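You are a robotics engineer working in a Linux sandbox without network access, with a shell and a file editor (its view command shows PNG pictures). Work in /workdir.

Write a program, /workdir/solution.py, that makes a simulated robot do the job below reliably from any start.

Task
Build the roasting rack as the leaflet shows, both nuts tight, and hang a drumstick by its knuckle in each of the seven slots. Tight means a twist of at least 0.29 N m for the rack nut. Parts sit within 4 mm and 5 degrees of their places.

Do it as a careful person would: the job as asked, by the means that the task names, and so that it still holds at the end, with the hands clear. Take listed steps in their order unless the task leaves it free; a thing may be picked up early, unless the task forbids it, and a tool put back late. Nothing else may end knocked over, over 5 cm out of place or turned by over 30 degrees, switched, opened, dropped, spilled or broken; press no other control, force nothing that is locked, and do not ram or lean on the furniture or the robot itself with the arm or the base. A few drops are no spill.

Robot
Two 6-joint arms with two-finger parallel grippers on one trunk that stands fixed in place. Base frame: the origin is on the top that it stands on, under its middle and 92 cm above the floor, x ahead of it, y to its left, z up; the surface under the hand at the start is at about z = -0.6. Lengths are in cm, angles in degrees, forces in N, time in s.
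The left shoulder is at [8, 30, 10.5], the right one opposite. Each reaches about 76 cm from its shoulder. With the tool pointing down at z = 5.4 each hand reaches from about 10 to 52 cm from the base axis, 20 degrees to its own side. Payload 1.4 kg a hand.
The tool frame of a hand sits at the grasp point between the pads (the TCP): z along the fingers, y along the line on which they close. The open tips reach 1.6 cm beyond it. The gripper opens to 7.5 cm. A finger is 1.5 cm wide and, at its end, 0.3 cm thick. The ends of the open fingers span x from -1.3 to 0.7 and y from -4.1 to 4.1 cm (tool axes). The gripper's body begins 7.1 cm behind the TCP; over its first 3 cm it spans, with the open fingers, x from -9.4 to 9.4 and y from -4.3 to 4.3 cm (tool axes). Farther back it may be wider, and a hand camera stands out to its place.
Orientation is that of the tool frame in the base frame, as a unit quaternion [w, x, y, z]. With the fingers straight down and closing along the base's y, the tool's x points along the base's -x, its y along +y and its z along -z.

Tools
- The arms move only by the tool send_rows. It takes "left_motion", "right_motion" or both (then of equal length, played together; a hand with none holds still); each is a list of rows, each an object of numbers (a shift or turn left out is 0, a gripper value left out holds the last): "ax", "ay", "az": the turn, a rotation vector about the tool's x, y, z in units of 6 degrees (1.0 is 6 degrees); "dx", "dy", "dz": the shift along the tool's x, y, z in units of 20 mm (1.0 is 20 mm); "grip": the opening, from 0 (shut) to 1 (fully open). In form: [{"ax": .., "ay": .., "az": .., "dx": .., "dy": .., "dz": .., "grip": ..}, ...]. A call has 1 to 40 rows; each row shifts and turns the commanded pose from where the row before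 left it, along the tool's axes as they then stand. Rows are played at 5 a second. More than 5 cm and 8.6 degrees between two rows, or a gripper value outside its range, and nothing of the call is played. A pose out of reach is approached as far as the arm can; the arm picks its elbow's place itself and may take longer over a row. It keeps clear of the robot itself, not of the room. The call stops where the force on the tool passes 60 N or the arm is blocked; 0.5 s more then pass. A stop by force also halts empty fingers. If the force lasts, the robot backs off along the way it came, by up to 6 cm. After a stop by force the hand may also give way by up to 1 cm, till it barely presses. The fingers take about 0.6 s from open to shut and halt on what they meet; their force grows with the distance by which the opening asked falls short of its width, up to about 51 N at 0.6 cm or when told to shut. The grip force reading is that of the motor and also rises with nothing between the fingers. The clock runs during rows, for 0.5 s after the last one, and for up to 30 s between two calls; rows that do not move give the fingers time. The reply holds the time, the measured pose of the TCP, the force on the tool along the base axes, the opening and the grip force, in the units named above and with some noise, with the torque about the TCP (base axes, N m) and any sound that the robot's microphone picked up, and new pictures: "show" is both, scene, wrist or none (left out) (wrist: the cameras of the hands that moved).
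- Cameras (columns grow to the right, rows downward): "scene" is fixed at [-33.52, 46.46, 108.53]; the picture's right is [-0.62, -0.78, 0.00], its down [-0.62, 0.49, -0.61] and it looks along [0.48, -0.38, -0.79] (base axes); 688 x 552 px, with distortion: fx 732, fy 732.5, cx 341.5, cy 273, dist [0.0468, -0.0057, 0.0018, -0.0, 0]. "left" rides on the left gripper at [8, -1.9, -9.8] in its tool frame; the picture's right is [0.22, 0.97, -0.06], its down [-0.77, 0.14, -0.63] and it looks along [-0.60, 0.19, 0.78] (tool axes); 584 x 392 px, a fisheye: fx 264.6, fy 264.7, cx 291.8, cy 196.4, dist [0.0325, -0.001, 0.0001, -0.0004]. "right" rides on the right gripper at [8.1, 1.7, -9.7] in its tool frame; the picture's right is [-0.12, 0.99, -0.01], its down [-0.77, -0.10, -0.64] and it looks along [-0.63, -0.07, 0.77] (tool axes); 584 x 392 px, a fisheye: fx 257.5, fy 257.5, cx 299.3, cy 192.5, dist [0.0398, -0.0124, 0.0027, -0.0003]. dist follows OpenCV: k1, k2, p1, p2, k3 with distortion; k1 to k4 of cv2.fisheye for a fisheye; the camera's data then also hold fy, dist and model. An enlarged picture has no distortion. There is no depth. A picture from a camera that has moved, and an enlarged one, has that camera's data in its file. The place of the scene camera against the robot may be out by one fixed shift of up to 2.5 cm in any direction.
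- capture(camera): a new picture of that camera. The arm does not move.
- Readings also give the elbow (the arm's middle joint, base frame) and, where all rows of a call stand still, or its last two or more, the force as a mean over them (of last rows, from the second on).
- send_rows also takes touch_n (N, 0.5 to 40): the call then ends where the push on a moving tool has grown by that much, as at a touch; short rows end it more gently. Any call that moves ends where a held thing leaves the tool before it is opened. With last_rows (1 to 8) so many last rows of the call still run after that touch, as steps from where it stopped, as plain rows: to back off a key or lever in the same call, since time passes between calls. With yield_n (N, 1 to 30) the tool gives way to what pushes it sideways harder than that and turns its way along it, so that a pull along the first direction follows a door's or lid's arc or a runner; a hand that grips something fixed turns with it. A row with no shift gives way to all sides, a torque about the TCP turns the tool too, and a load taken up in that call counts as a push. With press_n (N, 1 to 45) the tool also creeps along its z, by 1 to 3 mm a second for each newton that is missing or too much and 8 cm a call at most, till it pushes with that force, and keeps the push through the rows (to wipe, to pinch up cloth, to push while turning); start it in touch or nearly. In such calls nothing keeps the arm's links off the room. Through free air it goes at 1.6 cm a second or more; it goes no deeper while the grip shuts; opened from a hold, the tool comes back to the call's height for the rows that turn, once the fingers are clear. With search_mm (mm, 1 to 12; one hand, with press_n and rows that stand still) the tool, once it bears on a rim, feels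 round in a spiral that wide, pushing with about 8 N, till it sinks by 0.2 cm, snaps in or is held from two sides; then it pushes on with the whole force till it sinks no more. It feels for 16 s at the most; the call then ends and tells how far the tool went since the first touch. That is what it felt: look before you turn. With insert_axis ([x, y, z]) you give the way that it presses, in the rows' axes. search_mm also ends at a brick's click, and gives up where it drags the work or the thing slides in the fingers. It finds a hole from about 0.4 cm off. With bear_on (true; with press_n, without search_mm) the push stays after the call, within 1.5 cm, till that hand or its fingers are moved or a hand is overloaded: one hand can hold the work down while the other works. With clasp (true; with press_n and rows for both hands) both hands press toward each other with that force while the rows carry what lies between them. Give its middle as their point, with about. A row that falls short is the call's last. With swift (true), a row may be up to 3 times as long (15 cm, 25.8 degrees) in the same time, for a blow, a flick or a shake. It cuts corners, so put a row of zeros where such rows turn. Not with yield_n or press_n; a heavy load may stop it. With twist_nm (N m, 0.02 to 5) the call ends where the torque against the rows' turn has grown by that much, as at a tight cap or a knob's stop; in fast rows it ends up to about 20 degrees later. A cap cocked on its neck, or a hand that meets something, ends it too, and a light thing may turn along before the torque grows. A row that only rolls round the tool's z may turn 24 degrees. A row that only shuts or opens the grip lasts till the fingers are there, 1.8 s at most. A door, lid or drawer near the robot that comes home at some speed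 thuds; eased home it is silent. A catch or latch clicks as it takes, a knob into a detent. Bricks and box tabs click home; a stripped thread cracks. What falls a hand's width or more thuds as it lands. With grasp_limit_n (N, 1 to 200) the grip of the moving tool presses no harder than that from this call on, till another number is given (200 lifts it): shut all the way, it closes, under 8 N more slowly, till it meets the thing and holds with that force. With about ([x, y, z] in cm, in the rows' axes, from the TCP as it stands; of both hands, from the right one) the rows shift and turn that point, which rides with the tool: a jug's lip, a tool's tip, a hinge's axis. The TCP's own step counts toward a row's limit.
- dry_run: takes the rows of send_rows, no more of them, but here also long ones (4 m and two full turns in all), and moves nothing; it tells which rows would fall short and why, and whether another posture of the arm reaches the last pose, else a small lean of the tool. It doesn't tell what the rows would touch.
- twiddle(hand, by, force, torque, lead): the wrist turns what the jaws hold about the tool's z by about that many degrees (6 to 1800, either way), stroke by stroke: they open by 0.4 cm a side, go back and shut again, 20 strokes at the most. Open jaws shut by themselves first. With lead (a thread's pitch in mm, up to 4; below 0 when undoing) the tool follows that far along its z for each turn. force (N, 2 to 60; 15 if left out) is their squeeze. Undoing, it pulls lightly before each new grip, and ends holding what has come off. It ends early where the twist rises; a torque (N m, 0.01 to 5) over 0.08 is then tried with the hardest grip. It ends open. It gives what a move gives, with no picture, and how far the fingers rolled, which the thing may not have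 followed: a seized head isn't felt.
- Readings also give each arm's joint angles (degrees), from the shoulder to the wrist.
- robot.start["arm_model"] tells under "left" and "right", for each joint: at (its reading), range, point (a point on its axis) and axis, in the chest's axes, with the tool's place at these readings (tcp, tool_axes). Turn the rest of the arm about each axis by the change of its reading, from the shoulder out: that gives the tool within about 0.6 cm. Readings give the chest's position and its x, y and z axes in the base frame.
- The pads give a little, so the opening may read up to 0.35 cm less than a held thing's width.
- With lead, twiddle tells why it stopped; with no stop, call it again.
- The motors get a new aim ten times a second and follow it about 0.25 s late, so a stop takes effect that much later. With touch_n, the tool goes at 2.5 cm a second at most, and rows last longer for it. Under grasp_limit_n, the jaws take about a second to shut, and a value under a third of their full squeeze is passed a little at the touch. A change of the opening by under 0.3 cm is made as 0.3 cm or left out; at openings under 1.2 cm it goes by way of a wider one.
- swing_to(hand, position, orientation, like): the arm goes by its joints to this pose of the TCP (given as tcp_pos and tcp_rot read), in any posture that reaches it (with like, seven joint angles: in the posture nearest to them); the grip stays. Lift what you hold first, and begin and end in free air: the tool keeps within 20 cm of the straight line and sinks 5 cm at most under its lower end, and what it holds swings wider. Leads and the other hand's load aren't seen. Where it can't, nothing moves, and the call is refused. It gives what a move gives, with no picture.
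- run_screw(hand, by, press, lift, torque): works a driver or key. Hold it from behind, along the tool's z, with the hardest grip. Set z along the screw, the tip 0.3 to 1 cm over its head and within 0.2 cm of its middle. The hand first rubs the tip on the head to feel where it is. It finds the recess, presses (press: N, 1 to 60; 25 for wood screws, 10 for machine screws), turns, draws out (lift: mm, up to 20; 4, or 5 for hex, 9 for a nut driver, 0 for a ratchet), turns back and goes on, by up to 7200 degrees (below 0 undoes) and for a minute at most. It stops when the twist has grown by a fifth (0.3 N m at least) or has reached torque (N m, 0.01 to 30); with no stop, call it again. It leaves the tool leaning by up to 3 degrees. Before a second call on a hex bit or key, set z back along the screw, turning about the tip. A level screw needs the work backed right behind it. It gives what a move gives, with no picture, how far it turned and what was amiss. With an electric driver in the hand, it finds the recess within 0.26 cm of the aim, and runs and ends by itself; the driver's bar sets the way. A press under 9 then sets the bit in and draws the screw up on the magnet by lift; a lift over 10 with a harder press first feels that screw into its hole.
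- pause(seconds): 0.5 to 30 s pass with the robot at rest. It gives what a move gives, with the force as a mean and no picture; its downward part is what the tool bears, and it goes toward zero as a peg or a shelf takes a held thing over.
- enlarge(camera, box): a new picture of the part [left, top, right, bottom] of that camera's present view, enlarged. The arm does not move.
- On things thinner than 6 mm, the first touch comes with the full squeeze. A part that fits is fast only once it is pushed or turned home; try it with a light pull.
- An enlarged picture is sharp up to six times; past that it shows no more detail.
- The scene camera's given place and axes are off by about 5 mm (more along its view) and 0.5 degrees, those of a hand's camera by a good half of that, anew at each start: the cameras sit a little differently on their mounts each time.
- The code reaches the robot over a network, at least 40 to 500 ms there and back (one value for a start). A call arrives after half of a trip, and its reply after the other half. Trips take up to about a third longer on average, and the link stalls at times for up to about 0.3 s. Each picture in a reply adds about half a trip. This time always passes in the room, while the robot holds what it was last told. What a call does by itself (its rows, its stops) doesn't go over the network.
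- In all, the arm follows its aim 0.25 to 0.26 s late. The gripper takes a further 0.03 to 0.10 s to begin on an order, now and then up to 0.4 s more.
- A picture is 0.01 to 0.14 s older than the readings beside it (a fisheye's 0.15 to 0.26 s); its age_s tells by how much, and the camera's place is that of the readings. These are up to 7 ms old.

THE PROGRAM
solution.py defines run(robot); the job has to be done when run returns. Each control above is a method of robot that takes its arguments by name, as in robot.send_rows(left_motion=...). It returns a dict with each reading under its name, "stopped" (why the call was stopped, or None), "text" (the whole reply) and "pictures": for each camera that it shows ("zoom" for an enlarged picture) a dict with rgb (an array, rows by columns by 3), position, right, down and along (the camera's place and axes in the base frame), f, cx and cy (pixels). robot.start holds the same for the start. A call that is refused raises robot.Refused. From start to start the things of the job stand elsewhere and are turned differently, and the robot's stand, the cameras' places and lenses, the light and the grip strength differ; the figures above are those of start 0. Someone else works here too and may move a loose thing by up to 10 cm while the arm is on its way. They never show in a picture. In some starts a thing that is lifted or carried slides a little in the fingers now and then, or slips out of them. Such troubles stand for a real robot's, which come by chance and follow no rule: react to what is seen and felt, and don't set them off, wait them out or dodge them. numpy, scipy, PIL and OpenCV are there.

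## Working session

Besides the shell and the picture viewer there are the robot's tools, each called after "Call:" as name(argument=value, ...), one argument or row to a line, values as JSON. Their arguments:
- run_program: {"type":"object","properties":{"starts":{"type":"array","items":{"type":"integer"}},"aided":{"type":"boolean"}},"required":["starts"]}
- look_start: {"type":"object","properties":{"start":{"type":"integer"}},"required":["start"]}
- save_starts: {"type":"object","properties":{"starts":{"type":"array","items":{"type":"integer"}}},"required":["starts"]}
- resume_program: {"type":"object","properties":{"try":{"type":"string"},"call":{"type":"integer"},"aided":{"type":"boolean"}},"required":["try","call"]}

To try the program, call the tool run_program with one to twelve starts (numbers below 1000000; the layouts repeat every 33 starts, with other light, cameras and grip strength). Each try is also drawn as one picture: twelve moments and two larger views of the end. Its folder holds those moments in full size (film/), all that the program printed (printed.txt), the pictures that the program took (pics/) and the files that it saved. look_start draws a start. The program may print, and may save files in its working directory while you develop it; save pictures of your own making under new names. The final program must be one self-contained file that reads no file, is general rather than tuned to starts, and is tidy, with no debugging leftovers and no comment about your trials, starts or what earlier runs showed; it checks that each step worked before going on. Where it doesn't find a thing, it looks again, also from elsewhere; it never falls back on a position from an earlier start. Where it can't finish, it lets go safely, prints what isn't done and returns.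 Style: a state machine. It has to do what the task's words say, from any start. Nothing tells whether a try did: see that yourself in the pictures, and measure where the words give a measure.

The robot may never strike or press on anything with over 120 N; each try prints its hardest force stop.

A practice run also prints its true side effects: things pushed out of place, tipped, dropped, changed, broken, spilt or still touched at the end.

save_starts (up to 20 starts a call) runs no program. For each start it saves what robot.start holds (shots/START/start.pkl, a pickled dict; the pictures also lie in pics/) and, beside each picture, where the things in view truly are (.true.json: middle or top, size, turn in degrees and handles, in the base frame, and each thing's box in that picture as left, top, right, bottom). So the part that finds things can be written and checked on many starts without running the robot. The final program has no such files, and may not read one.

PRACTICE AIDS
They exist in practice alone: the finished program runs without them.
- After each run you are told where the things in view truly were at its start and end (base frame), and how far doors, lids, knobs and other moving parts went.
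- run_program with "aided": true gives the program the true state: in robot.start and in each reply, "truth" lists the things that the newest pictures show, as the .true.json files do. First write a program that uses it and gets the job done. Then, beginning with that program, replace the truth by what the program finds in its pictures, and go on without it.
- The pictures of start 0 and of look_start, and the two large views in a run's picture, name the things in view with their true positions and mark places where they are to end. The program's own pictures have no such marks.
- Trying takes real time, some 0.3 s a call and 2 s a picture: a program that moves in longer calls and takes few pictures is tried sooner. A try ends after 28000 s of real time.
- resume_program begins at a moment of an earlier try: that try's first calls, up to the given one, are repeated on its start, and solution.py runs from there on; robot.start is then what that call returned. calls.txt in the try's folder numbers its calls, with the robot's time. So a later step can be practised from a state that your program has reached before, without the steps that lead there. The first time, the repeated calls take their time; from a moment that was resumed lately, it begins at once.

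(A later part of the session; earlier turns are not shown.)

```bash
cd /workdir && cat src/cam.py src/fit.py
```

```text
# ----------------------------------------------------------------- pictures
def zoom_box(lens, centre, half):
    """Box of the fisheye picture whose enlargement shows the square of that centre and half width (tangents)."""
    rows, cols = lens["rgb"].shape[:2]
    middle, focal = np.array([lens["cx"], lens["cy"]]), np.array([lens["f"], lens["fy"]])
    angles = np.linspace(0, 1.45, 200)
    radii = angles * (1 + sum(k * angles ** (2 * i + 2) for i, k in enumerate(lens["dist"])))

    def box(p):
        return np.r_[p[:2], np.minimum(p[:2] + p[2:], [cols, rows])]

    def misfit(p):
        b = box(p)
        d = (np.array([(u, v) for u in np.linspace(b[0], b[2], 3) for v in np.linspace(b[1], b[3], 3)]) - middle) / focal
        r = np.linalg.norm(d, axis=1) + 1e-9
        t = d * (np.tan(np.interp(r, radii, angles)) / r)[:, None]
        lo, hi = t.min(0), t.max(0)
        return np.r_[(lo + hi) / 2 - centre, (hi - lo).max() / 2 - half, 0.03 * ((hi - lo) / 2 - half)]

    guess = middle + focal * unit(centre) * np.interp(math.atan(norm(centre)), angles, radii)
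    guess = np.clip(guess, 30, [cols - 30, rows - 30])
    fit = optimize.least_squares(misfit, np.r_[guess - 25, 50, 50], max_nfev=30,
                                 bounds=([0, 0, 20, 20], [cols - 20, rows - 20, cols, rows]))
    return [int(round(v)) for v in box(fit.x)]


def camera_pose(picture):
    axes = np.c_[picture["right"], picture["down"], picture["along"]]
    return pose(Rotation.from_matrix(axes).as_matrix(), picture["position"])


def blur(image, sigma):
    return cv2.GaussianBlur(image, (0, 0), sigma)


def sample(image, uv):
    """Bilinear values of an image at pixel places of any shape."""
    flat = np.asarray(uv, np.float32).reshape(-1, 2)
    padded = np.zeros((math.ceil(len(flat) / 512 + 1e-6) * 512, 2), np.float32)
    padded[:len(flat)] = flat
    out = cv2.remap(image, padded.reshape(-1, 512, 2), None, cv2.INTER_LINEAR, borderMode=cv2.BORDER_REPLICATE)
    return out.reshape(len(padded), -1)[:len(flat)].reshape(np.shape(uv)[:-1] + image.shape[2:])


def grid(lo, hi, step, z):
    """Points of a level raster, indexed [y, x]."""
    x, y = np.meshgrid(np.arange(lo[0], hi[0], step), np.arange(lo[1], hi[1], step))
    return np.stack([x, y, np.full_like(x, z)], -1)


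FINGER_CORNERS = np.array([(0.8, 0, 1.8), (0.8, 0.35, 1.8), (-0.8, 0, 1.8), (-0.8, 0.35, 1.8), (-9, 0, -4.8), (-9, 3.5, -4.8),
                           (0.9, 0, -6.5), (0.9, 2.6, -6.0)])


class View:
    """An enlarged picture of a hand camera, with the arm's angles and the camera's pose."""

    def __init__(self, picture, hand, q, opening):
        self.rgb, self.hand, self.q, self.opening = np.ascontiguousarray(picture["rgb"], np.uint8), hand, q, opening
        self.f, self.centre = picture["f"], np.array([picture["cx"], picture["cy"]])
        self.T = self.tool = self.play = self.free = None
        self.doubt, self.cache = 0.15, {}

    @property
    def eye(self):
        return self.T[:3, 3]

    def tones(self):
        return np.log(self.rgb.astype(np.float32) + 12)

    def colours(self):
        """Brightness, red against green, and yellow against blue."""
        return self.tones() @ np.array([[0.2, 1.2, 0.4], [0.25, -1.2, 0.4], [0.15, 0, -0.8]], np.float32)

    def slopes(self, uv, sigma):
        """The colours' slopes to the right and downward at pixel places, over about sigma pixels."""
        level = int(np.clip(round(math.log2(max(sigma, 1) / 1.2)), 0, 4))
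        if level not in self.cache:
            image = blur(self.colours(), 1.2 * 2 ** level)[::2 ** level, ::2 ** level]
            self.cache[level] = [cv2.Sobel(image, cv2.CV_32F, *d, scale=0.45) for d in ((1, 0), (0, 1))]
        return np.concatenate([sample(s, uv / 2 ** level) for s in self.cache[level]], -1)

    def project(self, points):
        c = (points - self.eye) @ self.T[:3, :3]
        return c[..., :2] / np.maximum(c[..., 2:], 1e-2) * self.f + self.centre

    def magnification(self, points):
        return self.f / np.maximum((points - self.eye) @ self.T[:3, 2], 1.0)

    def inside(self, uv, border=2):
        return ((uv > border) & (uv < np.array(self.rgb.shape[1::-1]) - 1 - border)).all(-1)

    def hide(self, corners):
        """Rule out the part of the picture that a thing with these corners covers."""
        if self.free is None:
            self.free = np.ones(self.rgb.shape[:2], np.uint8)
            for side in (-1, 1):
                self.hide(apply(self.tool, (FINGER_CORNERS + Y * self.opening / 2) * (1, side, 1)))
        corners = corners[(corners - self.eye) @ self.T[:3, 2] > 1]
        if len(corners):
            cv2.fillConvexPoly(self.free, cv2.convexHull(self.project(corners).astype(np.int32)), 0)

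    def shows(self, points):
        """Whether points fall in the picture, clear of the hand's own fingers and of all else that hides them."""
        self.hide(np.zeros((0, 3)))
        uv = self.project(points)
        return self.inside(uv) & (sample(self.free, uv) > 0)

    def rays(self, uv):
        t = (np.asarray(uv, float) - self.centre) / self.f
        return np.concatenate([t, np.ones_like(t[..., :1])], -1) @ self.T[:3, :3].T

    def on_level(self, uv, z):
        r = self.rays(uv)
        return self.eye + r * (z - self.eye[2]) / r[..., 2:]


# -------------------------------------------------------------- calibration
LINK_MASSES = ((1, 1.47, (0, 0, 13.2)), (2, 0.98, (12.2, 0, 5.4)), (3, 0.47, (0, 0, -5.8)),
               (4, 0.4, (0, 0, -3.6)), (5, 0.7, (0, 0, -7)))
# An arm's errors: six joint offsets, four sags under weight, two plays, the camera's turn and shift on its mount,
# and the shift of the arm's foot against the counter, whose top is the plane z = 0 of all that follows.
ERROR_MEAN = np.r_[np.zeros(6), 0.06, 0.06, 0.22, 0.38, 0.23, 0.08, np.zeros(8), 0.5]
ERROR_SPREAD = np.r_[1.5, 0.7, 1.0, 2, 2, 3, 0.02, 0.03, 0.1, 0.3, 0.08, 0.08, [0.3] * 3, 0.4, 0.3, 0.4, [0.3] * 3]
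SHARED_SPREAD = np.r_[np.zeros(20), 0.4]
ERROR_DOUBT = np.kron(np.eye(2), np.diag(ERROR_SPREAD ** 2)) + np.kron(np.ones((2, 2)), np.diag(SHARED_SPREAD ** 2))
PLAY_SPREAD = np.array([0.25, 0.08, 0.1, 0.15, 0.3, 0.15])
N_ERRORS = len(ERROR_DOUBT)
OWN_ERRORS = {"left": slice(0, N_ERRORS // 2), "right": slice(N_ERRORS // 2, N_ERRORS)}


def speckles(view):
    """The counter's dark specks in a view: pixel places, and the pattern around each as seen from above."""
    reach = min(2.1 * view.eye[2], 58.0)
    coarse = grid(view.eye - reach, view.eye + reach, 1.0, 0)
    coarse = coarse[view.inside(view.project(coarse)) & (np.linalg.norm(coarse - view.eye, axis=-1) < reach)]
    if len(coarse) < 30:
        return np.zeros((0, 2)), np.zeros((0, 81), np.float32)
    points = grid(coarse.min(0) - 1, coarse.max(0) + 1, 0.1, 0)
    uv = view.project(points)
    grey = sample(blur(view.tones().mean(-1), 0.6), uv)
    busy = cv2.morphologyEx(blur(grey, 2.5), cv2.MORPH_GRADIENT, np.ones((9, 9))) > 0.22
    plain = view.inside(uv) & (np.linalg.norm(points - view.eye, axis=-1) < reach) & ~busy
    plain = cv2.erode(plain.astype(np.uint8), np.ones((7, 7)), borderValue=0) > 0
    depth = blur(grey, 3.0) - blur(grey, 1.1)
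    r, c = np.nonzero(plain & (depth == cv2.dilate(depth, np.ones((5, 5)))) & (depth > 0.014))
    best = np.argsort(-depth[r, c])[:1500]
    r, c = r[best], c[best]
    at = np.stack([c, r], -1).astype(float)
    for k, (before, after) in enumerate(((depth[r, c - 1], depth[r, c + 1]), (depth[r - 1, c], depth[r + 1, c]))):
        at[:, k] += 0.5 * (before - after) / np.minimum(before + after - 2 * depth[r, c], -1e-9)
    pattern = np.tanh(sample(depth, at[:, None] + grid((-8, -8), (9, 9), 2, 0)[..., :2].reshape(-1, 2)) / 0.03)
    pattern[:, 40] = 0
    return view.project(points[0, 0] + np.c_[at, np.zeros(len(at))] * 0.1), unit(pattern).astype(np.float32)


def pair_up(places, patterns, other_places, other_patterns, within):
    """Indices of the specks that two sets share."""
    if min(len(places), len(other_places)) < 12:
        return [], []
    near = spatial.cKDTree(places).sparse_distance_matrix(spatial.cKDTree(other_places), within, output_type="ndarray")
    likeness = np.zeros((len(places), len(other_places)), np.float32)
    likeness[near["i"], near["j"]] = (patterns @ other_patterns.T)[near["i"], near["j"]]
    j = likeness.argmax(1)
    i = np.nonzero((likeness.max(1) > 0.68) & (likeness.argmax(0)[j] == np.arange(len(j))))[0]
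    if len(i) < 12:
        return [], []
    H, good = cv2.findHomography(places[i, :2], other_places[j[i], :2], cv2.RANSAC, 0.1, maxIters=4000)
    if H is None or good.sum() < 12:
        return [], []
    i = i[good[:, 0] > 0]
    return i, j[i]


def landing(view, uv):
    """Where pixels fall on the counter, and how that changes with the camera's turn and place."""
    points = view.on_level(uv, 0)
    v = points - view.eye
    slide = np.zeros((len(v), 2, 3))
    slide[:, 0, 0] = slide[:, 1, 1] = 1
    slide[:, :, 2] = -v[:, :2] / v[:, 2:]
    return points, np.concatenate([np.cross(v[:, None], slide), slide], -1)


def error_terms(hand, q):
    """How each of an arm's errors adds to its joint angles."""
    frames = chain(hand, q)
    weights = [(k, frames[k][..., :3, :] @ (*c, 1), 0.0981 * m) for k, m, c in LINK_MASSES]
    M = np.zeros(np.shape(q) + ERROR_MEAN.shape) + np.eye(6, len(ERROR_MEAN))
    for j in range(1, 5):
        lever = sum(w * (c - frames[j][..., :3, 3]) for k, c, w in weights if k >= j)
        M[..., j, 5 + j] = np.cross(lever, frames[j][..., :3, JOINT_AXES[j]])[..., 2]
    M[..., 3, 10], M[..., 4, 11] = np.tanh(M[..., 3, 8] / 0.1), np.tanh(M[..., 4, 9] / 0.1)
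    return M


class Calibration:
    """Where the hands truly are: learnt, and checked at each picture, from the specks of the counter."""

    def __init__(self, start):
        self.mount = {h: inv(read_pose(start, h)) @ camera_pose(start["pictures"][h]) for h in SIDE}
        self.errors, self.doubt = np.tile(ERROR_MEAN, 2), ERROR_DOUBT
        self.marks, self.patterns = np.zeros((0, 3)), np.zeros((0, 81), np.float32)

    def offset(self, hand, q):
        return error_terms(hand, q) @ self.errors[OWN_ERRORS[hand]]

    def stand(self, hand):
        return self.errors[OWN_ERRORS[hand]][18:]

    def camera(self, hand):
        """The camera's true pose in the tool frame."""
        e, mount = self.errors[OWN_ERRORS[hand]], self.mount[hand]
        return pose(turn(e[12:15]) @ mount[:3, :3], mount[:3, 3] + e[15:18])

    def view(self, picture, hand, opening):
        view = View(picture, hand, inverse(hand, camera_pose(picture) @ inv(self.mount[hand])), opening)
        self.place(view, np.zeros(6))
        return view

    def place(self, view, play):
        """Set a view's pose; gives how its turn and place change with the errors and the play."""
        hand, terms = view.hand, error_terms(view.hand, view.q)
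        frames = [shifted(f, self.stand(hand)) for f in chain(hand, view.q + self.offset(hand, view.q) + play)]
        view.play, view.tool, view.T = play.copy(), frames[-1], frames[-1] @ self.camera(hand)
        axes = np.radians([f[:3, a] for f, a in zip(frames, JOINT_AXES)])
        joints = np.c_[axes, np.cross(axes, [view.eye - f[:3, 3] for f in frames[:6]])].T
        own = joints @ terms
        own[:3, 12:15], own[3:, 15:18], own[3:, 18:] = np.radians(view.tool[:3, :3]), view.tool[:3, :3], np.eye(3)
        J = np.c_[np.zeros((6, N_ERRORS)), joints]
        J[:, OWN_ERRORS[hand]] = own
        return J

    def learn(self, views):
        """Fit both arms to overlapping views and map the specks; gives the views that are tied in."""
        plays = np.zeros((len(views), 6))
        for within, tolerances in ((7.0, (5, 2, 0.5, 0.2, 0.1, 0.05)), (0.6, (0.1, 0.05, 0.04))):
            found = [speckles(v) for v in views]
            places = [v.on_level(uv, 0) for v, (uv, _) in zip(views, found)]
            pairs = [(a, b, *pair_up(places[a], found[a][1], places[b], found[b][1], within))
                     for a in range(len(views)) for b in range(a)]
            pairs = [p for p in pairs if len(p[2])]
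            for tolerance in tolerances:
                self.adjust(views, plays, found, pairs, tolerance)
        places = [v.on_level(uv, 0) for v, (uv, _) in zip(views, found)]
        sums, counts = [p.copy() for p in places], [np.ones(len(p)) for p in places]
        for a, b, i, j in pairs:
            good = np.linalg.norm(places[a][i] - places[b][j], axis=1) < 0.08
            for one, k, other, m in ((a, i[good], b, j[good]), (b, j[good], a, i[good])):
                sums[one][k] += places[other][m]
                counts[one][k] += 1
        count = np.concatenate(counts)
        marks, patterns = np.concatenate(sums) / count[:, None], np.concatenate([f[1] for f in found])
        shared = np.nonzero(count > 1)[0]
        shared = shared[np.unique(np.round(marks[shared] / 0.15), axis=0, return_index=True)[1]]
        self.marks, self.patterns, self.doubt = marks[shared], patterns[shared], ERROR_DOUBT
        return [v for v, specks in zip(views, found) if self.locate(v, specks)]

    def adjust(self, views, plays, found, pairs, tolerance):
        """One Gauss-Newton step over both arms' errors and each view's play."""
        H = linalg.block_diag(np.linalg.inv(ERROR_DOUBT), np.diag(np.tile(PLAY_SPREAD, len(views)) ** -2.0))
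        g = H @ np.r_[self.errors - np.tile(ERROR_MEAN, 2), plays.ravel()]
        chains, landings = np.zeros((len(views), 6, len(g))), []
        for k, view in enumerate(views):
            chains[k][:, np.r_[:N_ERRORS, N_ERRORS + 6 * k + np.arange(6)]] = self.place(view, plays[k])
            landings.append(landing(view, found[k][0]))
        for a, b, i, j in pairs:
            e = (landings[a][0][i] - landings[b][0][j])[:, :2]
            w = 0.08 ** -2 / (1 + (e ** 2).sum(1) / tolerance ** 2) ** 2
            J, C = np.concatenate([landings[a][1][i], -landings[b][1][j]], -1), np.r_[chains[a], chains[b]]
            # A misfit counts relative to the cameras' height, or shrinking the whole scene would lessen it.
            J[:, :, [5, 11]] -= e[:, :, None] / (views[a].eye[2] + views[b].eye[2])
            weighted = (J * w[:, None, None]).reshape(-1, 12).T
            H += C.T @ (weighted @ J.reshape(-1, 12)) @ C
            g += C.T @ (weighted @ e.ravel())
        step = -np.linalg.solve(H, g)
        self.errors += step[:N_ERRORS]
        plays += step[N_ERRORS:].reshape(-1, 6)
        for view, play in zip(views, plays):
            self.place(view, play)

    def locate(self, view, specks=None):
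        """Tie a view to the mapped specks and refine the arms' errors by it; tells whether that worked."""
        uv, patterns = specks or speckles(view)
        shown = view.inside(view.project(self.marks), -10)
        marks = self.marks[shown]
        i, j = pair_up(view.on_level(uv, 0), patterns, marks, self.patterns[shown], 1.5)
        if len(i) < 20:
            return False
        before, x = self.errors, np.zeros(N_ERRORS + 6)
        prior = linalg.block_diag(np.linalg.inv(self.doubt), np.diag(PLAY_SPREAD ** -2.0))
        for tolerance in (2, 0.3, 0.1, 0.04, 0.04):
            chained = self.place(view, x[N_ERRORS:])
            points, J = landing(view, uv[i])
            e, J = (points - marks[j])[:, :2], J @ chained
            w = 0.05 ** -2 / (1 + (e ** 2).sum(1) / tolerance ** 2) ** 2
            H = prior + np.einsum("n,nai,naj->ij", w, J, J, optimize=True)
            x -= np.linalg.solve(H, prior @ x + np.einsum("n,nai,na->i", w, J, e))
            self.errors = before + x[:N_ERRORS]
        self.doubt = np.linalg.inv(H)[:N_ERRORS, :N_ERRORS]
        self.place(view, x[N_ERRORS:])
        view.doubt = 0.03
        return True


# ------------------------------------------------------------------- shapes
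# Nominal sizes; all parts share one scale, which is measured. Origins: the middle of the tray's, a post's and a
# nut's bottom, of the rail's top, and of the underside of a drumstick's knuckle. In the finished rack z is up.
TRAY_HALF, TRAY_RIM, SOCKET_X, SOCKET_TOP, SOCKET_FLOOR = np.array([14.6, 7.0]), 2.0, 12.1, 3.0, 0.45
POST_WIDTH, POST_SHOULDER, POST_LENGTH = 1.17, 13.5, 15.0
RAIL_HALF, RAIL_THICKNESS, SLOT_PITCH, SLOT_HALF, SLOT_END = np.array([13.5, 3.0]), 0.3, 5.8, 0.8, 0.9
NUT_RADIUS, NUT_HEIGHT = 1.3, 1.8
KNUCKLE_RADIUS, KNUCKLE_MIDDLE = 1.12, 0.62
DRUMSTICK_PROFILE = ((-10.4, 0), (-10.28, 0.55), (-9.8, 1.3), (-8.88, 1.8), (-7.5, 1.96), (-5.9, 1.78), (-4.1, 1.28),
                     (-2.55, 0.78), (-1.4, 0.6), (-0.7, 0.58), (0, 0.68), (0.2, 1.08), (0.6, 1.13), (1.05, 1.03),
                     (1.22, 0.7), (1.27, 0))
SLOTS = [(SLOT_PITCH * (k - 1.5), -1) for k in range(4)] + [(SLOT_PITCH * (k - 1), 1) for k in range(3)]
# How a part's colour differs from what lies beside it, where that is known.
ANY, BRIGHTER, REDDER = (0, 0, 0), (1, 0, 0), (0, 0.4, 0.25)


def edges(a, b, first, second, sharp, cue):
    """Rows of short edge pieces: both ends, the faces' normals right and left, whether it is a crease, its cue."""
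    a, b, first, second = np.broadcast_arrays(a, b, first, second)
    rows = []
    for p, q, m, n in zip(a, b, first, second):
        cuts = np.linspace(p, q, 1 + math.ceil(norm(q - p) / 0.7))
        rows += [np.r_[u, v, m, n, sharp, cue] for u, v in zip(cuts, cuts[1:])]
    return np.reshape(rows, (-1, 16))


def ring(radius, sides, centre):
    return turn(Z, (np.arange(sides) + 0.5) * 360 / sides) @ X * radius + centre


def rim(corners, cue=ANY):
    """Edges round a level face that lies to the left of the corners' way."""
    return edges(corners, np.roll(corners, -1, 0), Z, Z, 1, cue)


def lathe(profile, sides, creases=(), cue=ANY):
    """Edges of a turned body, from heights and radii that run from its bottom to its top."""
    rings = [ring(r, sides, Z * z) for z, r in profile]
    faces = [unit(np.cross(np.roll(a + b, -1, 0) - a - b, b - a)) for a, b in zip(rings, rings[1:])]
    along = [edges(a, b, n, np.roll(n, 1, 0), sides == 4, cue) for a, b, n in zip(rings, rings[1:], faces) if abs(n[0, 2]) < 0.95]
    around = [edges(rings[k], np.roll(rings[k], -1, 0), faces[k - 1], faces[k], k in creases, cue) for k in range(1, len(faces))]
    return np.vstack(along + around)


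def rail_corners():
    corners = []
    for side in (-1, 1):
        notches = [(x + dx * SLOT_HALF, y) for x, s in SLOTS if s == side
                   for dx, y in ((-1, RAIL_HALF[1]), (-1, SLOT_END), (1, SLOT_END), (1, RAIL_HALF[1]))]
        corners += [(-side * x, side * y, 0) for x, y in [RAIL_HALF * (-1, 1), *notches, RAIL_HALF]]
    return np.array(corners)


DIAGONAL = math.sqrt(0.5)
STUD_PROFILE = ((POST_SHOULDER + RAIL_THICKNESS, 0.3), (POST_LENGTH - 0.15, 0.3), (POST_LENGTH, 0.2), (POST_LENGTH, 0))
BAR = lathe([(z, r * POST_WIDTH * DIAGONAL) for z, r in ((0, 0), (0, 1), (POST_SHOULDER, 1), (POST_SHOULDER, 0))], 4, (1, 2))
OUTLINES = {
    "tray": np.vstack([rim(ring(width * DIAGONAL, 4, (x, 0, SOCKET_TOP))[::way], BRIGHTER)
                       for x in (-SOCKET_X, SOCKET_X) for width, way in ((2.1, 1), (1.3, -1))]),
    "post": np.vstack([np.repeat(BAR, np.where(BAR[:, 2] == BAR[:, 5], 4, 1), 0), lathe(STUD_PROFILE, 12, (2,))]),
    "rail": np.vstack([rim(rail_corners())] + [rim(ring(0.43, 10, X * x)[::-1]) for x in (-SOCKET_X, SOCKET_X)]),
    "nut": lathe(((0.48, 0), (0.48, 1.27), (NUT_HEIGHT - 0.2, 1.27), (NUT_HEIGHT, 1.16), (NUT_HEIGHT, 0)), 20, (3,)),
    "drumstick": np.vstack([lathe(DRUMSTICK_PROFILE[:9], 24, cue=REDDER), lathe(DRUMSTICK_PROFILE[8:], 16)]),
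}
OUTLINES["stud"] = np.repeat(lathe(STUD_PROFILE, 12, (2,)), 2, 0)
STANDING_POST = OUTLINES["post"][OUTLINES["post"][:, 2] > SOCKET_TOP]
OUTLINES["frame"] = np.vstack([OUTLINES["tray"]] + [STANDING_POST + np.r_[[x, 0, SOCKET_FLOOR] * 2, np.zeros(10)]
                                                    for x in (-SOCKET_X, SOCKET_X)])


def visible_edges(outline, T, scale, view):
    """The pieces of an outline that a view can show: their ends in the part's frame, and their cues."""
    ends = outline[:, :6].reshape(-1, 2, 3) * scale
    sight = apply(inv(T), view.eye) - ends.mean(1)
    first, second = (sight * outline[:, 6:9]).sum(1) > 0, (sight * outline[:, 9:12]).sum(1) > 0
    keep = (first != second) | (first & (outline[:, 12] > 0))
    keep &= norm(np.cross(unit(sight), unit(ends[:, 1] - ends[:, 0]))) > 0.3
    keep &= view.shows(apply(T, ends)).all(1)
    return np.where(second[:, None, None], ends, ends[:, ::-1])[keep], outline[keep, 13:]


def edge_strength(slopes, along, cue):
    """From 0 to 1: how clearly these colour slopes make an edge that runs in the given direction."""
    u, v = along[..., :1], along[..., 1:]
    across, lengthwise = slopes[..., :3] * v - slopes[..., 3:] * u, slopes[..., :3] * u + slopes[..., 3:] * v
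    contrast = np.maximum(np.where(cue.any(-1), (across * cue).sum(-1) - abs((lengthwise * cue).sum(-1)),
                                   norm(across) - 1.5 * norm(lengthwise)), 0)
    return contrast / (contrast + 0.06)


class Fit:
    """A part's pose, found by laying its outline on the edges in some views.

    The spread says how far it may lie from the guess: three shifts and three turns in the given frame.
    The support is the share of the outline that lies on an edge."""

    def __init__(self, outline, views, guess, scale, frame, spread, scale_spread=0.0):
        self.outline, self.views, self.guess, self.frame = outline, views, guess, frame
        self.first_scale, self.spread = scale, np.maximum(np.r_[spread, scale_spread], 1e-5)
        self.T, self.scale, self.support, self.merit, self.pieces = guess, scale, 0.0, -1.0, 0
        for start in self.candidates():
            self.refine(start)

    def placed(self, x):
        return self.frame @ pose(turn(x[..., 3:6]), x[..., :3]) @ inv(self.frame) @ self.guess

    def candidates(self):
        """The guess, and the best few of many poses around it."""
        x = np.random.default_rng(0).uniform(-2, 2, (1500, 7)) * self.spread * (1, 1, 1, 1, 1, 1, 0)
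        poses, score = self.placed(x), np.zeros(len(x))
        levers = norm(np.cross(apply(inv(self.frame) @ self.guess, self.outline[:, :3])[:, None], np.eye(3))).mean(0)
        reach = self.spread[:6] * np.r_[1, 1, 1, np.radians(levers)]
        coarse = float(np.clip(np.sort(reach)[-3:].mean() / 3, 0.04, 0.25))
        for view in self.views:
            ends, cue = visible_edges(self.outline, self.guess, self.scale, view)
            if len(ends):
                every = 1 + len(ends) // 80
                uv = view.project(np.einsum("mij,nkj->mnki", poses[:, :3, :3], ends[::every]) + poses[:, None, None, :3, 3])
                slopes = view.slopes(uv.mean(2), coarse * np.median(view.magnification(apply(self.guess, ends))))
                score += edge_strength(slopes, unit(uv[:, :, 1] - uv[:, :, 0]), cue[::every]).sum(1) * every
        chosen = [np.zeros(7)]
        for k in np.argsort(-score)[:60]:
            if len(chosen) < 5 and min(norm((x[k] - c)[:6] / self.spread[:6] * reach) for c in chosen) > 2 * coarse:
                chosen.append(x[k])
        return chosen

    def matches(self, view, x, reach):
        """For each visible piece: how far off the nearest edge is, how clear it is, and how the piece moves with x."""
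        T, scale = self.placed(x), self.first_scale * (1 + x[6])
        ends, cue = visible_edges(self.outline, T, scale, view)
        middle, uv = ends.mean(1), view.project(apply(T, ends))
        size, along = view.magnification(apply(T, middle)), unit(uv[:, 1] - uv[:, 0])
        if not len(ends):
            return np.zeros(0), np.zeros(0), np.zeros(0), np.zeros((0, 9))
        across, grain = along[:, ::-1] * (1, -1), 0.02 + 0.7 / size
        offsets = np.linspace(-1, 1, 21) * (reach + 2 * grain)[:, None]
        spots = uv[:, :1] + (uv[:, 1:] - uv[:, :1]) * np.linspace(0.15, 0.85, 4)[:, None]
        spots = spots[:, None] + (offsets * size[:, None])[..., None, None] * across[:, None, None]
        strength = edge_strength(view.slopes(spots, np.median(size) * (reach / 10 + 0.01)).mean(2), along[:, None], cue[:, None])
        peaks = strength[:, 1:-1] * (strength[:, 1:-1] >= np.maximum(strength[:, :-2], strength[:, 2:]))
        n, k = np.arange(len(ends)), 1 + (peaks * np.exp(-np.linspace(-0.9, 0.9, 19) ** 2)).argmax(1)
        before, top, after = strength[n, k - 1], strength[n, k], strength[n, k + 1]
        between = np.clip(0.5 * (before - after) / np.minimum(before + after - 2 * top, -1e-9), -0.5, 0.5)
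        nudges = np.diag([1e-3] * 3 + [1e-2] * 3 + [1e-4])
        moved = [view.project(apply(P, middle * (1 + d[6]))) for P, d in zip(self.placed(x + nudges), nudges)]
        J = ((moved - view.project(apply(T, middle))) * across).sum(-1).T / np.diag(nudges) / size[:, None]
        return offsets[n, k] + between * (offsets[:, 1] - offsets[:, 0]), peaks[n, k - 1], grain, np.c_[J, across]

    def refine(self, start):
        """Draw the outline onto the edges, each view being allowed a small shift; keep the result if it is the best."""
        apart = any(norm(v.eye - self.views[0].eye) > 0.1 for v in self.views)
        spread = np.r_[self.spread, np.repeat([v.doubt if apart else 1e-4 for v in self.views], 2)]
        x = np.r_[start, np.zeros(2 * len(self.views))]
        for reach in (0.35, 0.25, 0.15, 0.08, 0.04, 0.02):
            H, g, agreement = np.diag(spread ** -2.0), -x / spread ** 2, []
            for k, view in enumerate(self.views):
                own = np.r_[:7, 7 + 2 * k, 8 + 2 * k]
                off, clarity, grain, J = self.matches(view, x[:7], reach + norm(x[own[7:]]))
                off = off - J[:, 7:] @ x[own[7:]]
                agreement.append(clarity / (1 + (off / (1.5 * grain + reach / 2)) ** 2) ** 2)
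                weighted = J.T * agreement[-1] / (1.5 * grain) ** 2
                H[np.ix_(own, own)] += weighted @ J
                g[own] += weighted @ off
            x += np.linalg.solve(H, g)
        agreement = np.concatenate(agreement)
        merit = (agreement.sum() - 0.1 * ((x / spread) ** 2).sum()) / (len(agreement) + 5)
        if merit > self.merit and len(agreement):
            self.T, self.scale, self.merit = self.placed(x[:7]), self.first_scale * (1 + x[6]), merit
            self.support, self.pieces = float((agreement > 0.2).mean()), len(agreement)
```

```bash
cd /workdir && cat src/room.py src/plan.py src/job.py src/rec.py src/dv.py
```

```text
# ----------------------------------------------------------------- the room
BOARD = 0.8
TIP_ALLOWANCE = np.repeat([1.3, 0.9, 0.5], [4, 4, 6])
# Rounded boxes that cover each part: centre, half sizes, rounding.
SOLIDS = {
    "tray": [((0, 0, TRAY_RIM / 2), (*TRAY_HALF, TRAY_RIM / 2), 0)] + [((x, 0, 2), (1.05, 1.05, 1), 0) for x in (-SOCKET_X, SOCKET_X)],
    "post": [((0, 0, 7.4), (0, 0, 6.9), 0.7)],
    "rail": [((0, 0, -RAIL_THICKNESS / 2), (*RAIL_HALF - 0.15, 0), 0.15)],
    "nut": [((0, 0, 0.9), (0.35, 0.35, 0), 0.9)],
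    "drumstick": [((0, 0, 0.4), (0, 0, 0), 1.1), ((0, 0, -2.5), (0, 0, 1.5), 0.7), ((0, 0, -7.2), (0, 0, 1.3), 1.95)],
}


class Part:
    def __init__(self, kind, T, scale):
        self.kind, self.T, self.scale, self.outline = kind, T, scale, OUTLINES[kind]
        self.seat = None
        self.balls = scale * np.array([
            (*p, r) for c, half, r in SOLIDS[kind]
            for p in c + np.transpose(combinations(*[np.linspace(-h, h, 1 + math.ceil(h)) for h in half]))])

    def at(self, *point):
        """The frame at a point of the part, given in nominal sizes."""
        return self.T @ pose(p=np.array(point) * self.scale)

    def points(self):
        return apply(self.T, self.balls[:, :3])

    def corners(self):
        return apply(self.T, self.outline[:, :3] * self.scale)

    def solids(self):
        return [(self.at(*c), np.array(half) * self.scale, r * self.scale) for c, half, r in SOLIDS[self.kind]]


def distance(solid, points):
    T, half, rounding = solid
    d = abs((points - T[:3, 3]) @ T[:3, :3]) - half
    return norm(np.maximum(d, 0)) + np.minimum(d.max(-1), 0) - rounding


class Room:
    """What the arms have to keep clear of, and ways between it."""

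    def __init__(self, arms):
        self.arms, self.parts, self.fixtures = arms, [], []
        self.random = np.random.default_rng(0)

    def all(self, kind):
        return [p for p in self.parts if p.kind == kind]

    def other(self, arm):
        return self.arms[arm is self.arms[0]]

    def gaps(self, arm, q, span=None, skip=(), alone=False):
        """For each row of joint angles the gap, up to 5 cm, between each ball of the arm and all else."""
        centres, radii = arm.balls(q, span)
        gaps = np.minimum(centres[..., 2] - BOARD - radii, 5.0)
        solids = self.fixtures + [s for p in self.parts if p is not arm.load and p not in skip for s in p.solids()]
        for solid in solids:
            reach = abs(solid[0][:3, :3]) @ solid[1] + solid[2] + 5 + radii[:, None]
            near = np.nonzero((abs(centres - solid[0][:3, 3]) < reach).all(-1))
            gaps[near] = np.minimum(gaps[near], distance(solid, centres[near]) - radii[near[1]])
        if not alone:
            others, sizes = self.other(arm).balls(self.other(arm).aim)
            apart = (spatial.distance.cdist(centres.reshape(-1, 3), others) - sizes).min(1).reshape(gaps.shape)
            gaps = np.minimum(gaps, apart - radii - 2)
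        return gaps

    def clearance(self, arm, q, **options):
        return self.gaps(arm, q, **options).min(1)

    def comfort(self, arm, poses, span=None, skip=()):
        """From 0 (barely) to 1 (easily): how well the arm can take each of these poses; below 0 where it can't."""
        q = arm.angles(poses)
        comfort = np.minimum(slack(q) / 12, 1)
        reached = comfort > 0
        if reached.any():
            gaps = self.gaps(arm, q[reached], span, skip, True)
            gaps[:, :len(TIP_ALLOWANCE)] += TIP_ALLOWANCE
            comfort[reached] = np.minimum(comfort[reached], gaps.min(1) / 1.5)
        return comfort

    def route(self, arm, goal):
        """Joint angles that lead to the goal through free air, by up to two points between."""
        ends = np.array([arm.aim, goal])
        room, weights = self.clearance(arm, ends), np.array([0.8, 0.8, 0.7, 0.5, 0.4, 0.25])

        def free(a, b):
            q = np.linspace(a, b, 3 + int(norm((b - a) * weights)))
            needed = np.minimum(2.0, (room - 0.3 + 0.1 * norm((q[:, None] - ends) * weights)).min(1))
            return all((self.clearance(arm, q[::n]) > needed[::n]).all() for n in (5, 1))

        if free(*ends):
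            return [goal]
        for spread in (12, 25, 45):
            vias = ends[0] + self.random.uniform(0, 1, (500, 1)) * (goal - ends[0]) + self.random.normal(0, spread, (500, 6))
            vias = np.clip(vias, LOW + 2, HIGH - 2)
            vias = vias[self.clearance(arm, vias) > 2.5]
            reached = [], []
            for via in vias[np.argsort(norm((vias[:, None] - ends) * weights).sum(1))[:120:2]]:
                links = [free(end, via) for end in ends]
                if all(links):
                    return [via, goal]
                if any(links):
                    reached[links.index(True)].append(via)
            for a, b in sorted(((a, b) for a in reached[0] for b in reached[1]), key=lambda p: norm(p[0] - p[1]))[:60]:
                if free(a, b):
                    return [a, b, goal]
        raise Trouble("there is no free way")

    def viewpoints(self, arm, target, side, reach):
        """Joint angles from which the camera sees the target from about that side and distance, with their faults."""
        n = 1200
        sides = unit(unit(side) + self.random.normal(0, 0.25, (n, 3)))
        eyes = target + sides * reach * self.random.uniform(0.85, 1.4, (n, 1))
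        rays = unit(np.c_[self.random.uniform(-0.3, 0.3, n), self.random.uniform(-0.75, -0.45, n), np.ones(n)])
        aimed = turn(unit(np.cross(sides, rays)), np.degrees(np.arccos(-(rays * sides).sum(1))))
        q = arm.angles(pose(turn(sides, self.random.uniform(0, 360, n)) @ aimed, eyes) @ inv(arm.calibration.camera(arm.hand)))
        q, eyes = q[slack(q) > 2], eyes[slack(q) > 2]
        if not len(q):
            return []
        faults = norm(eyes - target - unit(side) * reach) + 0.03 * norm(q - arm.aim)
        clear = self.clearance(arm, q, alone=True) > 2.5
        return [(fault, arm, angles) for fault, angles in zip(faults[clear], q[clear])]


# ------------------------------------------------------------------- grasps
TIP, PAD_MIDDLE, PAD_HALF = 1.6, -0.15, 0.85
WIDTHS = {"post": 1.2, "rail": SLOT_PITCH - 2 * SLOT_HALF, "nut": 2 * NUT_RADIUS, "drumstick": 2 * KNUCKLE_RADIUS}
SPANS = {"post": 4.0, "rail": 5.25, "nut": 4.6, "drumstick": 4.2}


def leaning(yaw, lean, spot, depth):
    """Tool poses that lean from straight down, the camera's side sinking, with the spot so deep between the tips."""
    R = turn(Z, yaw) @ turn(Y, -np.asarray(lean, float)) @ DOWN
    return pose(R, spot - R[..., 0] * PAD_MIDDLE - R[..., 2] * (TIP - np.asarray(depth)[..., None]))


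def tip_depth(height, lean):
    """How deep a spot at this height over a floor can lie between tips that lean so far."""
    return (height - PAD_HALF * abs(np.sin(np.radians(lean)))) / np.cos(np.radians(lean))


def nut_grasps(yaw, lean, scale):
    return leaning(yaw, lean, Z * 1.15 * scale, tip_depth(1.15 * scale - 0.2, lean))


def grasps(part):
    """Tool poses in a part's frame by which it can be taken, and what speaks against each."""
    s = part.scale
    if part.kind == "post":
        yaw, lean, height = combinations(range(0, 360, 90), range(-20, 61, 10), (10.5, 12.3))
        return leaning(yaw, lean, np.outer(height, Z * s), 1.4), abs(lean - 10) / 300
    if part.kind == "nut":
        yaw, lean = combinations(range(0, 360, 15), range(0, 36, 5))
        return nut_grasps(yaw, lean, s), lean / 100
    yaw, lean, tab = combinations((90, -90), range(0, 51, 10), (-1, 0, 1))
    spots = np.c_[tab * SLOT_PITCH / 2, np.where(tab, 2.35, -2.35), np.full(len(tab), -RAIL_THICKNESS / 2)]
    return leaning(yaw, lean, spots * s, tip_depth(1.1 * s, lean)), abs(lean - 25) / 200 + 0.1 * abs(tab)


class Plan:
    """The arm, the grasp and the one of the goals that suit best for moving a part; it passes these shifts of the goal."""

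    def __init__(self, room, part, goals, passes, faults=0.0):
        holds, against = grasps(part)
        picks, ends = part.T @ holds, (goals @ holds[:, None]).reshape(-1, 4, 4)
        self.merit = self.comfort = -np.inf
        for arm in room.arms:
            comfort = np.minimum(*(room.comfort(arm, P, SPANS[part.kind] * part.scale, [part]) for P in (picks, self.before(part, picks))))
            comfort = np.repeat(comfort, len(goals))
            for shift in passes:
                live = comfort > 0
                if live.any():
                    comfort[live] = np.minimum(comfort[live], room.comfort(
                        arm, shifted(ends[live], shift), WIDTHS[part.kind] + 0.8, [part]))
            merit = (comfort.reshape(-1, len(goals)) - against[:, None] - faults).ravel() - 9 * (comfort <= 0)
            k = merit.argmax()
            if merit[k] > self.merit:
                self.merit, self.comfort = merit[k], comfort[k]
                self.arm, self.grasp, self.goal = arm, holds[k // len(goals)], goals[k % len(goals)]

    @staticmethod
    def before(part, picks):
        """Where the hand stands just before it closes in."""
        return shifted(picks, -6 * picks[..., :3, 2] if part.kind == "post" else 4.5 * Z)


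def stroke(room, arm, nut, seat, lean):
    """The widest range of turns about a nut's axis, highest first, that the arm can make with this lean."""
    yaws, run, best = np.arange(0, -720, -10), [], []
    poses = seat @ nut_grasps(yaws[:36], np.full(36, lean), nut.scale)
    comfort = np.min([room.comfort(arm, shifted(poses, Z * rise), SPANS["nut"], [nut]) for rise in (0, 2)], 0)
    for yaw, free in zip(yaws, np.tile(comfort > 0.15, 2)):
        run = run + [yaw] if free else []
        best = max(best, run, key=len)
    return (best[0], best[-1]) if best else (0, 0)


# ------------------------------------------------------------------ the job
SQUEEZE = {"post": 200, "rail": 200, "nut": 25, "drumstick": 4.5}
RAIL_TOP, STUD_TOP = SOCKET_FLOOR + POST_SHOULDER + RAIL_THICKNESS, SOCKET_FLOOR + POST_LENGTH
# How far a part may be from where it is thought to be: as it lies, in the fingers, and in the rack.
LYING = {"post": (0.25, 0.25, 0.02, 0.1, 0.1, 3), "rail": (0.25, 0.25, 0.03, 0.1, 0.1, 1), "nut": (0.25, 0.25, 0.02, 0, 0, 0),
         "drumstick": (0.25, 0.25, 0.05, 0.5, 0.5, 3)}
HELD = {"post": (0.06, 0.04, 0.06, 0.3, 0.7, 0.3), "rail": (0.1, 0.05, 0.1, 0.5, 2, 0.5), "nut": (0.08, 0.05, 0.08, 0.5, 2, 0.5),
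        "drumstick": (0.15, 0.05, 0.15, 2, 7, 2)}
BUILT = {"tray": (0.2, 0.2, 0.01, 0, 0, 0.7), "post": (0.15, 0.15, 0.02, 0.3, 0.3, 1), "rail": (0.25, 0.25, 0.03, 0.7, 0.7, 1)}


class Job:
    def __init__(self, room):
        self.room = room
        self.tray, self.rail = room.all("tray")[0], room.all("rail")[0]
        self.scale = self.tray.scale

    def park(self, arm):
        side = SIDE[arm.hand]
        rest = np.array([side * np.clip(1.5 * (side * self.tray.T[1, 3] - 6), 0, 40), -20, 84, 86, 0, 0])
        if norm(rest - arm.aim) > 1:
            arm.sweep(self.room.route(arm, rest))

    def travel(self, arm, q):
        self.park(self.room.other(arm))
        if slack(q) < -1:
            raise Trouble("a pose is out of reach")
        arm.sweep(self.room.route(arm, q), 2.5 if arm.load else 4.0)

    def inspect(self, points, side, reach, margin=1.5):
        """An enlarged picture of some points, taken from about that side by the hand that can do it best."""
        target = np.reshape(points, (-1, 3)).mean(0)
        choices = [c for arm in self.room.arms for c in self.room.viewpoints(arm, target, side, reach)]
        if not choices:
            raise Trouble("no hand can look there")
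        _, arm, q = min(choices, key=lambda c: c[0])
        self.travel(arm, q)
        return arm.look(points, margin)

    def track(self, part, views, spread, centre=None):
        frame = pose(p=part.points().mean(0) if centre is None else centre)
        fit = Fit(part.outline, views, part.T, part.scale, frame, spread)
        if fit.support < 0.4:
            raise Trouble(f"the {part.kind} is not where it was")
        part.T = fit.T

    def check_hold(self, arm, views):
        """Find the hand's load anew in its pictures, and rule out what it hides there."""
        part, tool = arm.load, arm.tool()
        guesses, frame = [tool @ arm.hold], tool @ pose(p=0.7 * Z)
        if part.kind == "drumstick":
            guesses += list(frame @ pose(turn(Y, (-35, -12, 12, 35))) @ inv(frame) @ dangle(tool, arm.hold))
        fit = max((Fit(part.outline, views, guess, self.scale, frame, HELD[part.kind]) for guess in guesses), key=lambda f: f.merit)
        part.T, arm.hold = fit.T, inv(tool) @ fit.T
        for view in views:
            view.hide(part.corners())

    def pick(self, plan, part):
        arm = plan.arm
        arm.grip(SPANS[part.kind] * self.scale)
        self.travel(arm, arm.angles(plan.before(part, part.T @ plan.grasp)))
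        self.track(part, [arm.look(part.points(), 2)], LYING[part.kind])
        if part.kind == "rail":
            arm.slide(shifted(part.T @ plan.grasp, 1.7 * Z))
            self.track(part, [arm.glance()], LYING[part.kind])
            arm.creep(shifted(part.T @ plan.grasp, 1.7 * Z))
        arm.slide(part.T @ plan.grasp, 0.7)
        arm.creep(part.T @ plan.grasp)
        P('miss', (inv(part.T @ plan.grasp) @ arm.tool())[:3, 3], arm.force, arm.opening, 'sag', arm.sag)
        arm.grip(0, SQUEEZE[part.kind])
        P('open', arm.opening, arm.force)
        self.track(part, [arm.look(part.points(), 2)], np.array(LYING[part.kind]) * (0.5, 0.5, 0.5, 2, 2, 0.5))
        arm.load, arm.hold = part, inv(arm.tool()) @ part.T
        P('hold', (arm.hold @ plan.grasp)[:3, 3], turn_of(arm.hold @ plan.grasp))

    def let_go(self, arm):
        """Take the push off, open the fingers and draw back."""
        part = arm.load
        arm.send([arm.q])
        part.T = arm.tool() @ arm.hold
        arm.grip(SPANS[part.kind] * self.scale)
        arm.load = None
        arm.slide(Plan.before(part, arm.tool()), 0.7)

    def enter(self, arm, sight, points, press):
        """Try until the load slips past a rim; sight() looks and gives the pose in which the load meets the rim."""
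        rim_pose = sight()
        for attempt in range(14):
            aside = self.room.random.normal(0, min(0.015 * attempt, 0.1), 3) * (1, 1, 0)
            arm.slide(shifted(rim_pose, 0.35 * Z + aside) @ inv(arm.hold), 0.4)
            for _ in range(3):
                arm.creep(shifted(rim_pose, 0.2 * Z + aside) @ inv(arm.hold), apply(arm.hold, points), 0.06)
                rim_pose = sight()
                above = apply(arm.load.T, points) - apply(rim_pose, points)
                P('above', above.ravel(), 'sag', arm.sag)
                if norm((above - aside)[:, :2]).max() < 0.1:
                    break
            arm.slide(shifted(rim_pose, -press * Z + aside) @ inv(arm.hold), 0.2)
            below = apply(arm.tool() @ arm.hold, points) - apply(rim_pose, points)
            P('below', below.ravel(), arm.force)
            if below[:, 2].max() < -0.5 * press:
                return rim_pose
        raise Trouble(f"the {arm.load.kind} does not go in")

    def lay_rail(self):
        rail, tray, s = self.rail, self.tray, self.scale
        holes = np.outer((-SOCKET_X, SOCKET_X), X * s)
        plan = Plan(self.room, rail, tray.at(0, 0, RAIL_TOP)[None], [0 * Z, 3.5 * Z])
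        arm, tray.outline = plan.arm, OUTLINES["frame"]
        P('plan', arm.hand, plan.comfort, plan.grasp[:3, 3], plan.grasp[:3, 2])

        def sight():
            views = [arm.glance(), arm.look(apply(arm.tool() @ arm.hold, holes), 3)]
            self.check_hold(arm, views)
            self.track(tray, views, BUILT["tray"])
            return tray.at(0, 0, STUD_TOP + RAIL_THICKNESS)

        self.pick(plan, rail)
        arm.slide(shifted(arm.tool(), 4 * Z))
        self.travel(arm, arm.angles(tray.at(0, 0, STUD_TOP + 2.3) @ inv(arm.hold)))
        rim_pose = self.enter(arm, sight, holes, 0.8)
        arm.slide(tray.at(0, 0, RAIL_TOP - 0.5) @ inv(arm.hold), 0.3)
        P('home', (apply(arm.tool() @ arm.hold, holes) - apply(rim_pose, holes)).ravel(), arm.force)
        self.let_go(arm)
        self.track(rail, [arm.look(rail.points())], (0.2, 0.2, 0.3, 1, 1, 1))
        P('rail', (inv(self.tray.T) @ rail.T)[:3, 3] / s, turn_of(inv(self.tray.T) @ rail.T))

import pickle as _pk, time as _tm
np.set_printoptions(precision=2, suppress=True, linewidth=200)
class Rec:
    def __init__(s, robot):
        s.r = robot; s.start = robot.start; s.Refused = robot.Refused; s.log = [('start', {}, s.strip(robot.start))]
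    def strip(s, r):
        o = dict(r); o['pictures'] = {c: {k: v for k, v in p.items() if k != 'rgb'} for c, p in (r.get('pictures') or {}).items()}
        return o
    def __getattr__(s, n):
        def f(**k):
            t = _tm.time(); r = getattr(s.r, n)(**k); o = s.strip(r); o['wall'] = _tm.time() - t
            s.log.append((n, k, o)); return r
        return f
    def save(s):
        _pk.dump(s.log, open('log.pkl', 'wb'))

import os as _os, traceback as _tb, sys as _sys, glob as _glob, json as _json
SURVEY=[(3,-8,-22,84,0,0),(22,-12,-22,86,-25,60),(8,-5,-20,86,20,-100),(20,-12,-28,76,0,20),(30,0,-20,86,-25,110),(38,5,-20,86,25,-50),(48,15,-30,76,-10,30),(55,-5,-20,82,-30,-20),(50,12,-20,86,10,-112),(65,12,-18,86,-25,85)]
_out=open('out.txt','w'); _rob=None
def P(*a): print('[%d]'%(len(_rob.log)-1),*['%.2f'%x if isinstance(x,float) else x for x in a],file=_out,flush=True)
def SJ(h,s):
    a,q2,p,q4,b,c=s; m=-SIDE[h]; return np.array([m*a,q2,180+p-q2-q4,q4,m*b,m*c])
def survey(robot):
    cal=Calibration(robot.start); A={h:Arm(robot,h,cal) for h in SIDE}; V=[]
    for h,a in A.items():
        if h=='left': a.grip(1.1)
        T=a.tool(); ax=unit(np.cross(Z,T[:3,3]-foot(h))); k=np.arange(1,11)/10
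        a.send(a.angles(pose(turn(-ax,35*k)@T[:3,:3],T[:3,3]+np.outer(k,Z)*(25-T[2,3]))))
        a.grip(1.1); a.sweep([SJ(h,SURVEY[0])])
    for h in ('right','left'):
        a=A[h]
        for s in SURVEY:
            a.sweep([SJ(h,s)]); V.append(a.picture(*WIDE))
        a.sweep([SJ(h,SURVEY[0])])
    return cal,A,cal.learn(V)
def true_parts(robot):
    for k in range(40):
        st=_pk.load(open('/workdir/shots/%d/start.pkl'%k,'rb'))
        if abs(st['pictures']['left']['f']-robot.start['pictures']['left']['f'])+abs(st['pictures']['right']['cx']-robot.start['pictures']['right']['cx'])<1e-6: break
    D={}
    for f in sorted(_glob.glob('/workdir/shots/%d/pics/*.true.json'%k)):
        j=_json.load(open(f))
        for t in (j if isinstance(j,list) else j.get('things',j)):
            c=t.get('centre') or t.get('top'); D[(t['name'],tuple(c))]=dict(t,centre=np.array(c))
    t=list(D.values()); tr=[x for x in t if x['name']=='drip tray'][0]; s=tr['size'][0]/29.15; lv=tr['foot_top_z'][0]; parts=[]
    for x in t:
        kind=x['name'].split()[-1]; c=x['centre']-Z*lv; R=turn(Z,x.get('yaw',0))
        if kind=='drumstick': R=R@turn(Z,90)@turn(Y,-95)
        if kind in OUTLINES: parts.append(Part(kind,pose(R,c)@pose(p=Z*s*dict(tray=-1.5,post=-7.5,rail=.15,nut=-.9,drumstick=4.55)[kind]),s))
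    tray,rail=[[p for p in parts if p.kind==n][0] for n in('tray','rail')]
    lid=[x['centre'] for x in t if x['name'] in('kettle lid','kettle')]; ky=tray.T[1,3]+50; kx=lid[0][0] if lid else 45
    return parts,[(pose(p=(kx,ky,8)),np.array([2,2,8]),6),(pose(p=(kx,ky-9,12)),np.array([2,3,8]),2),(pose(turn(Y,15),(rail.T[0,3]+11,rail.T[1,3],14)),np.array([1,20,15]),1),(pose(p=(70,0,69)),np.array([35,200,20]),1),(pose(p=(-3,0,30)),np.array([0,0,30]),5)]
_nfit=[0]; _Fit=Fit
class Fit(_Fit):
    def __init__(s,outline,views,guess,*a,**k):
        _Fit.__init__(s,outline,views,guess,*a,**k); _nfit[0]+=1; D=inv(s.frame)@s.T@inv(guess)@s.frame
        P('  fit%d'%_nfit[0],[n for n,o in OUTLINES.items() if o is outline],s.T[:3,3],'d',D[:3,3],turn_of(D),'sup',s.support,float(s.merit),s.pieces,''.join('L' if v.doubt<.1 else '-' for v in views))
        ims=[]
        for v in views[-3:]:
            im=v.rgb[...,::-1].copy()
            for e in visible_edges(outline,s.T,s.scale,v)[0]:
                cv2.polylines(im,[np.clip(v.project(apply(s.T,np.array([e[0]*.75+e[1]*.25,e[0]*.25+e[1]*.75])))*16,-1e6,1e6).astype(np.int32).reshape(-1,1,2)],False,(0,255,0),1,cv2.LINE_AA,4)
            ims.append(cv2.resize(im,(584,584)))
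        if ims: cv2.imwrite('fit%03d.jpg'%_nfit[0],np.hstack(ims))
def dump(o):
    if isinstance(o,Rec): return 'robot'
    if isinstance(o,type) and globals().get(o.__name__) is o: return 'class '+o.__name__
def checkpoint(name,state):
    p=_pk.Pickler(open('ck_%s_%d.pkl'%(name,len(_rob.log)-1),'wb')); p.persistent_id=dump; p.dump(state)
def restore(f):
    u=_pk.Unpickler(open(f,'rb')); u.persistent_load=lambda i:_rob if i=='robot' else globals()[i[6:]]; return u.load()
View.__getstate__=lambda s:dict(s.__dict__,cache={})
View.free=None
```

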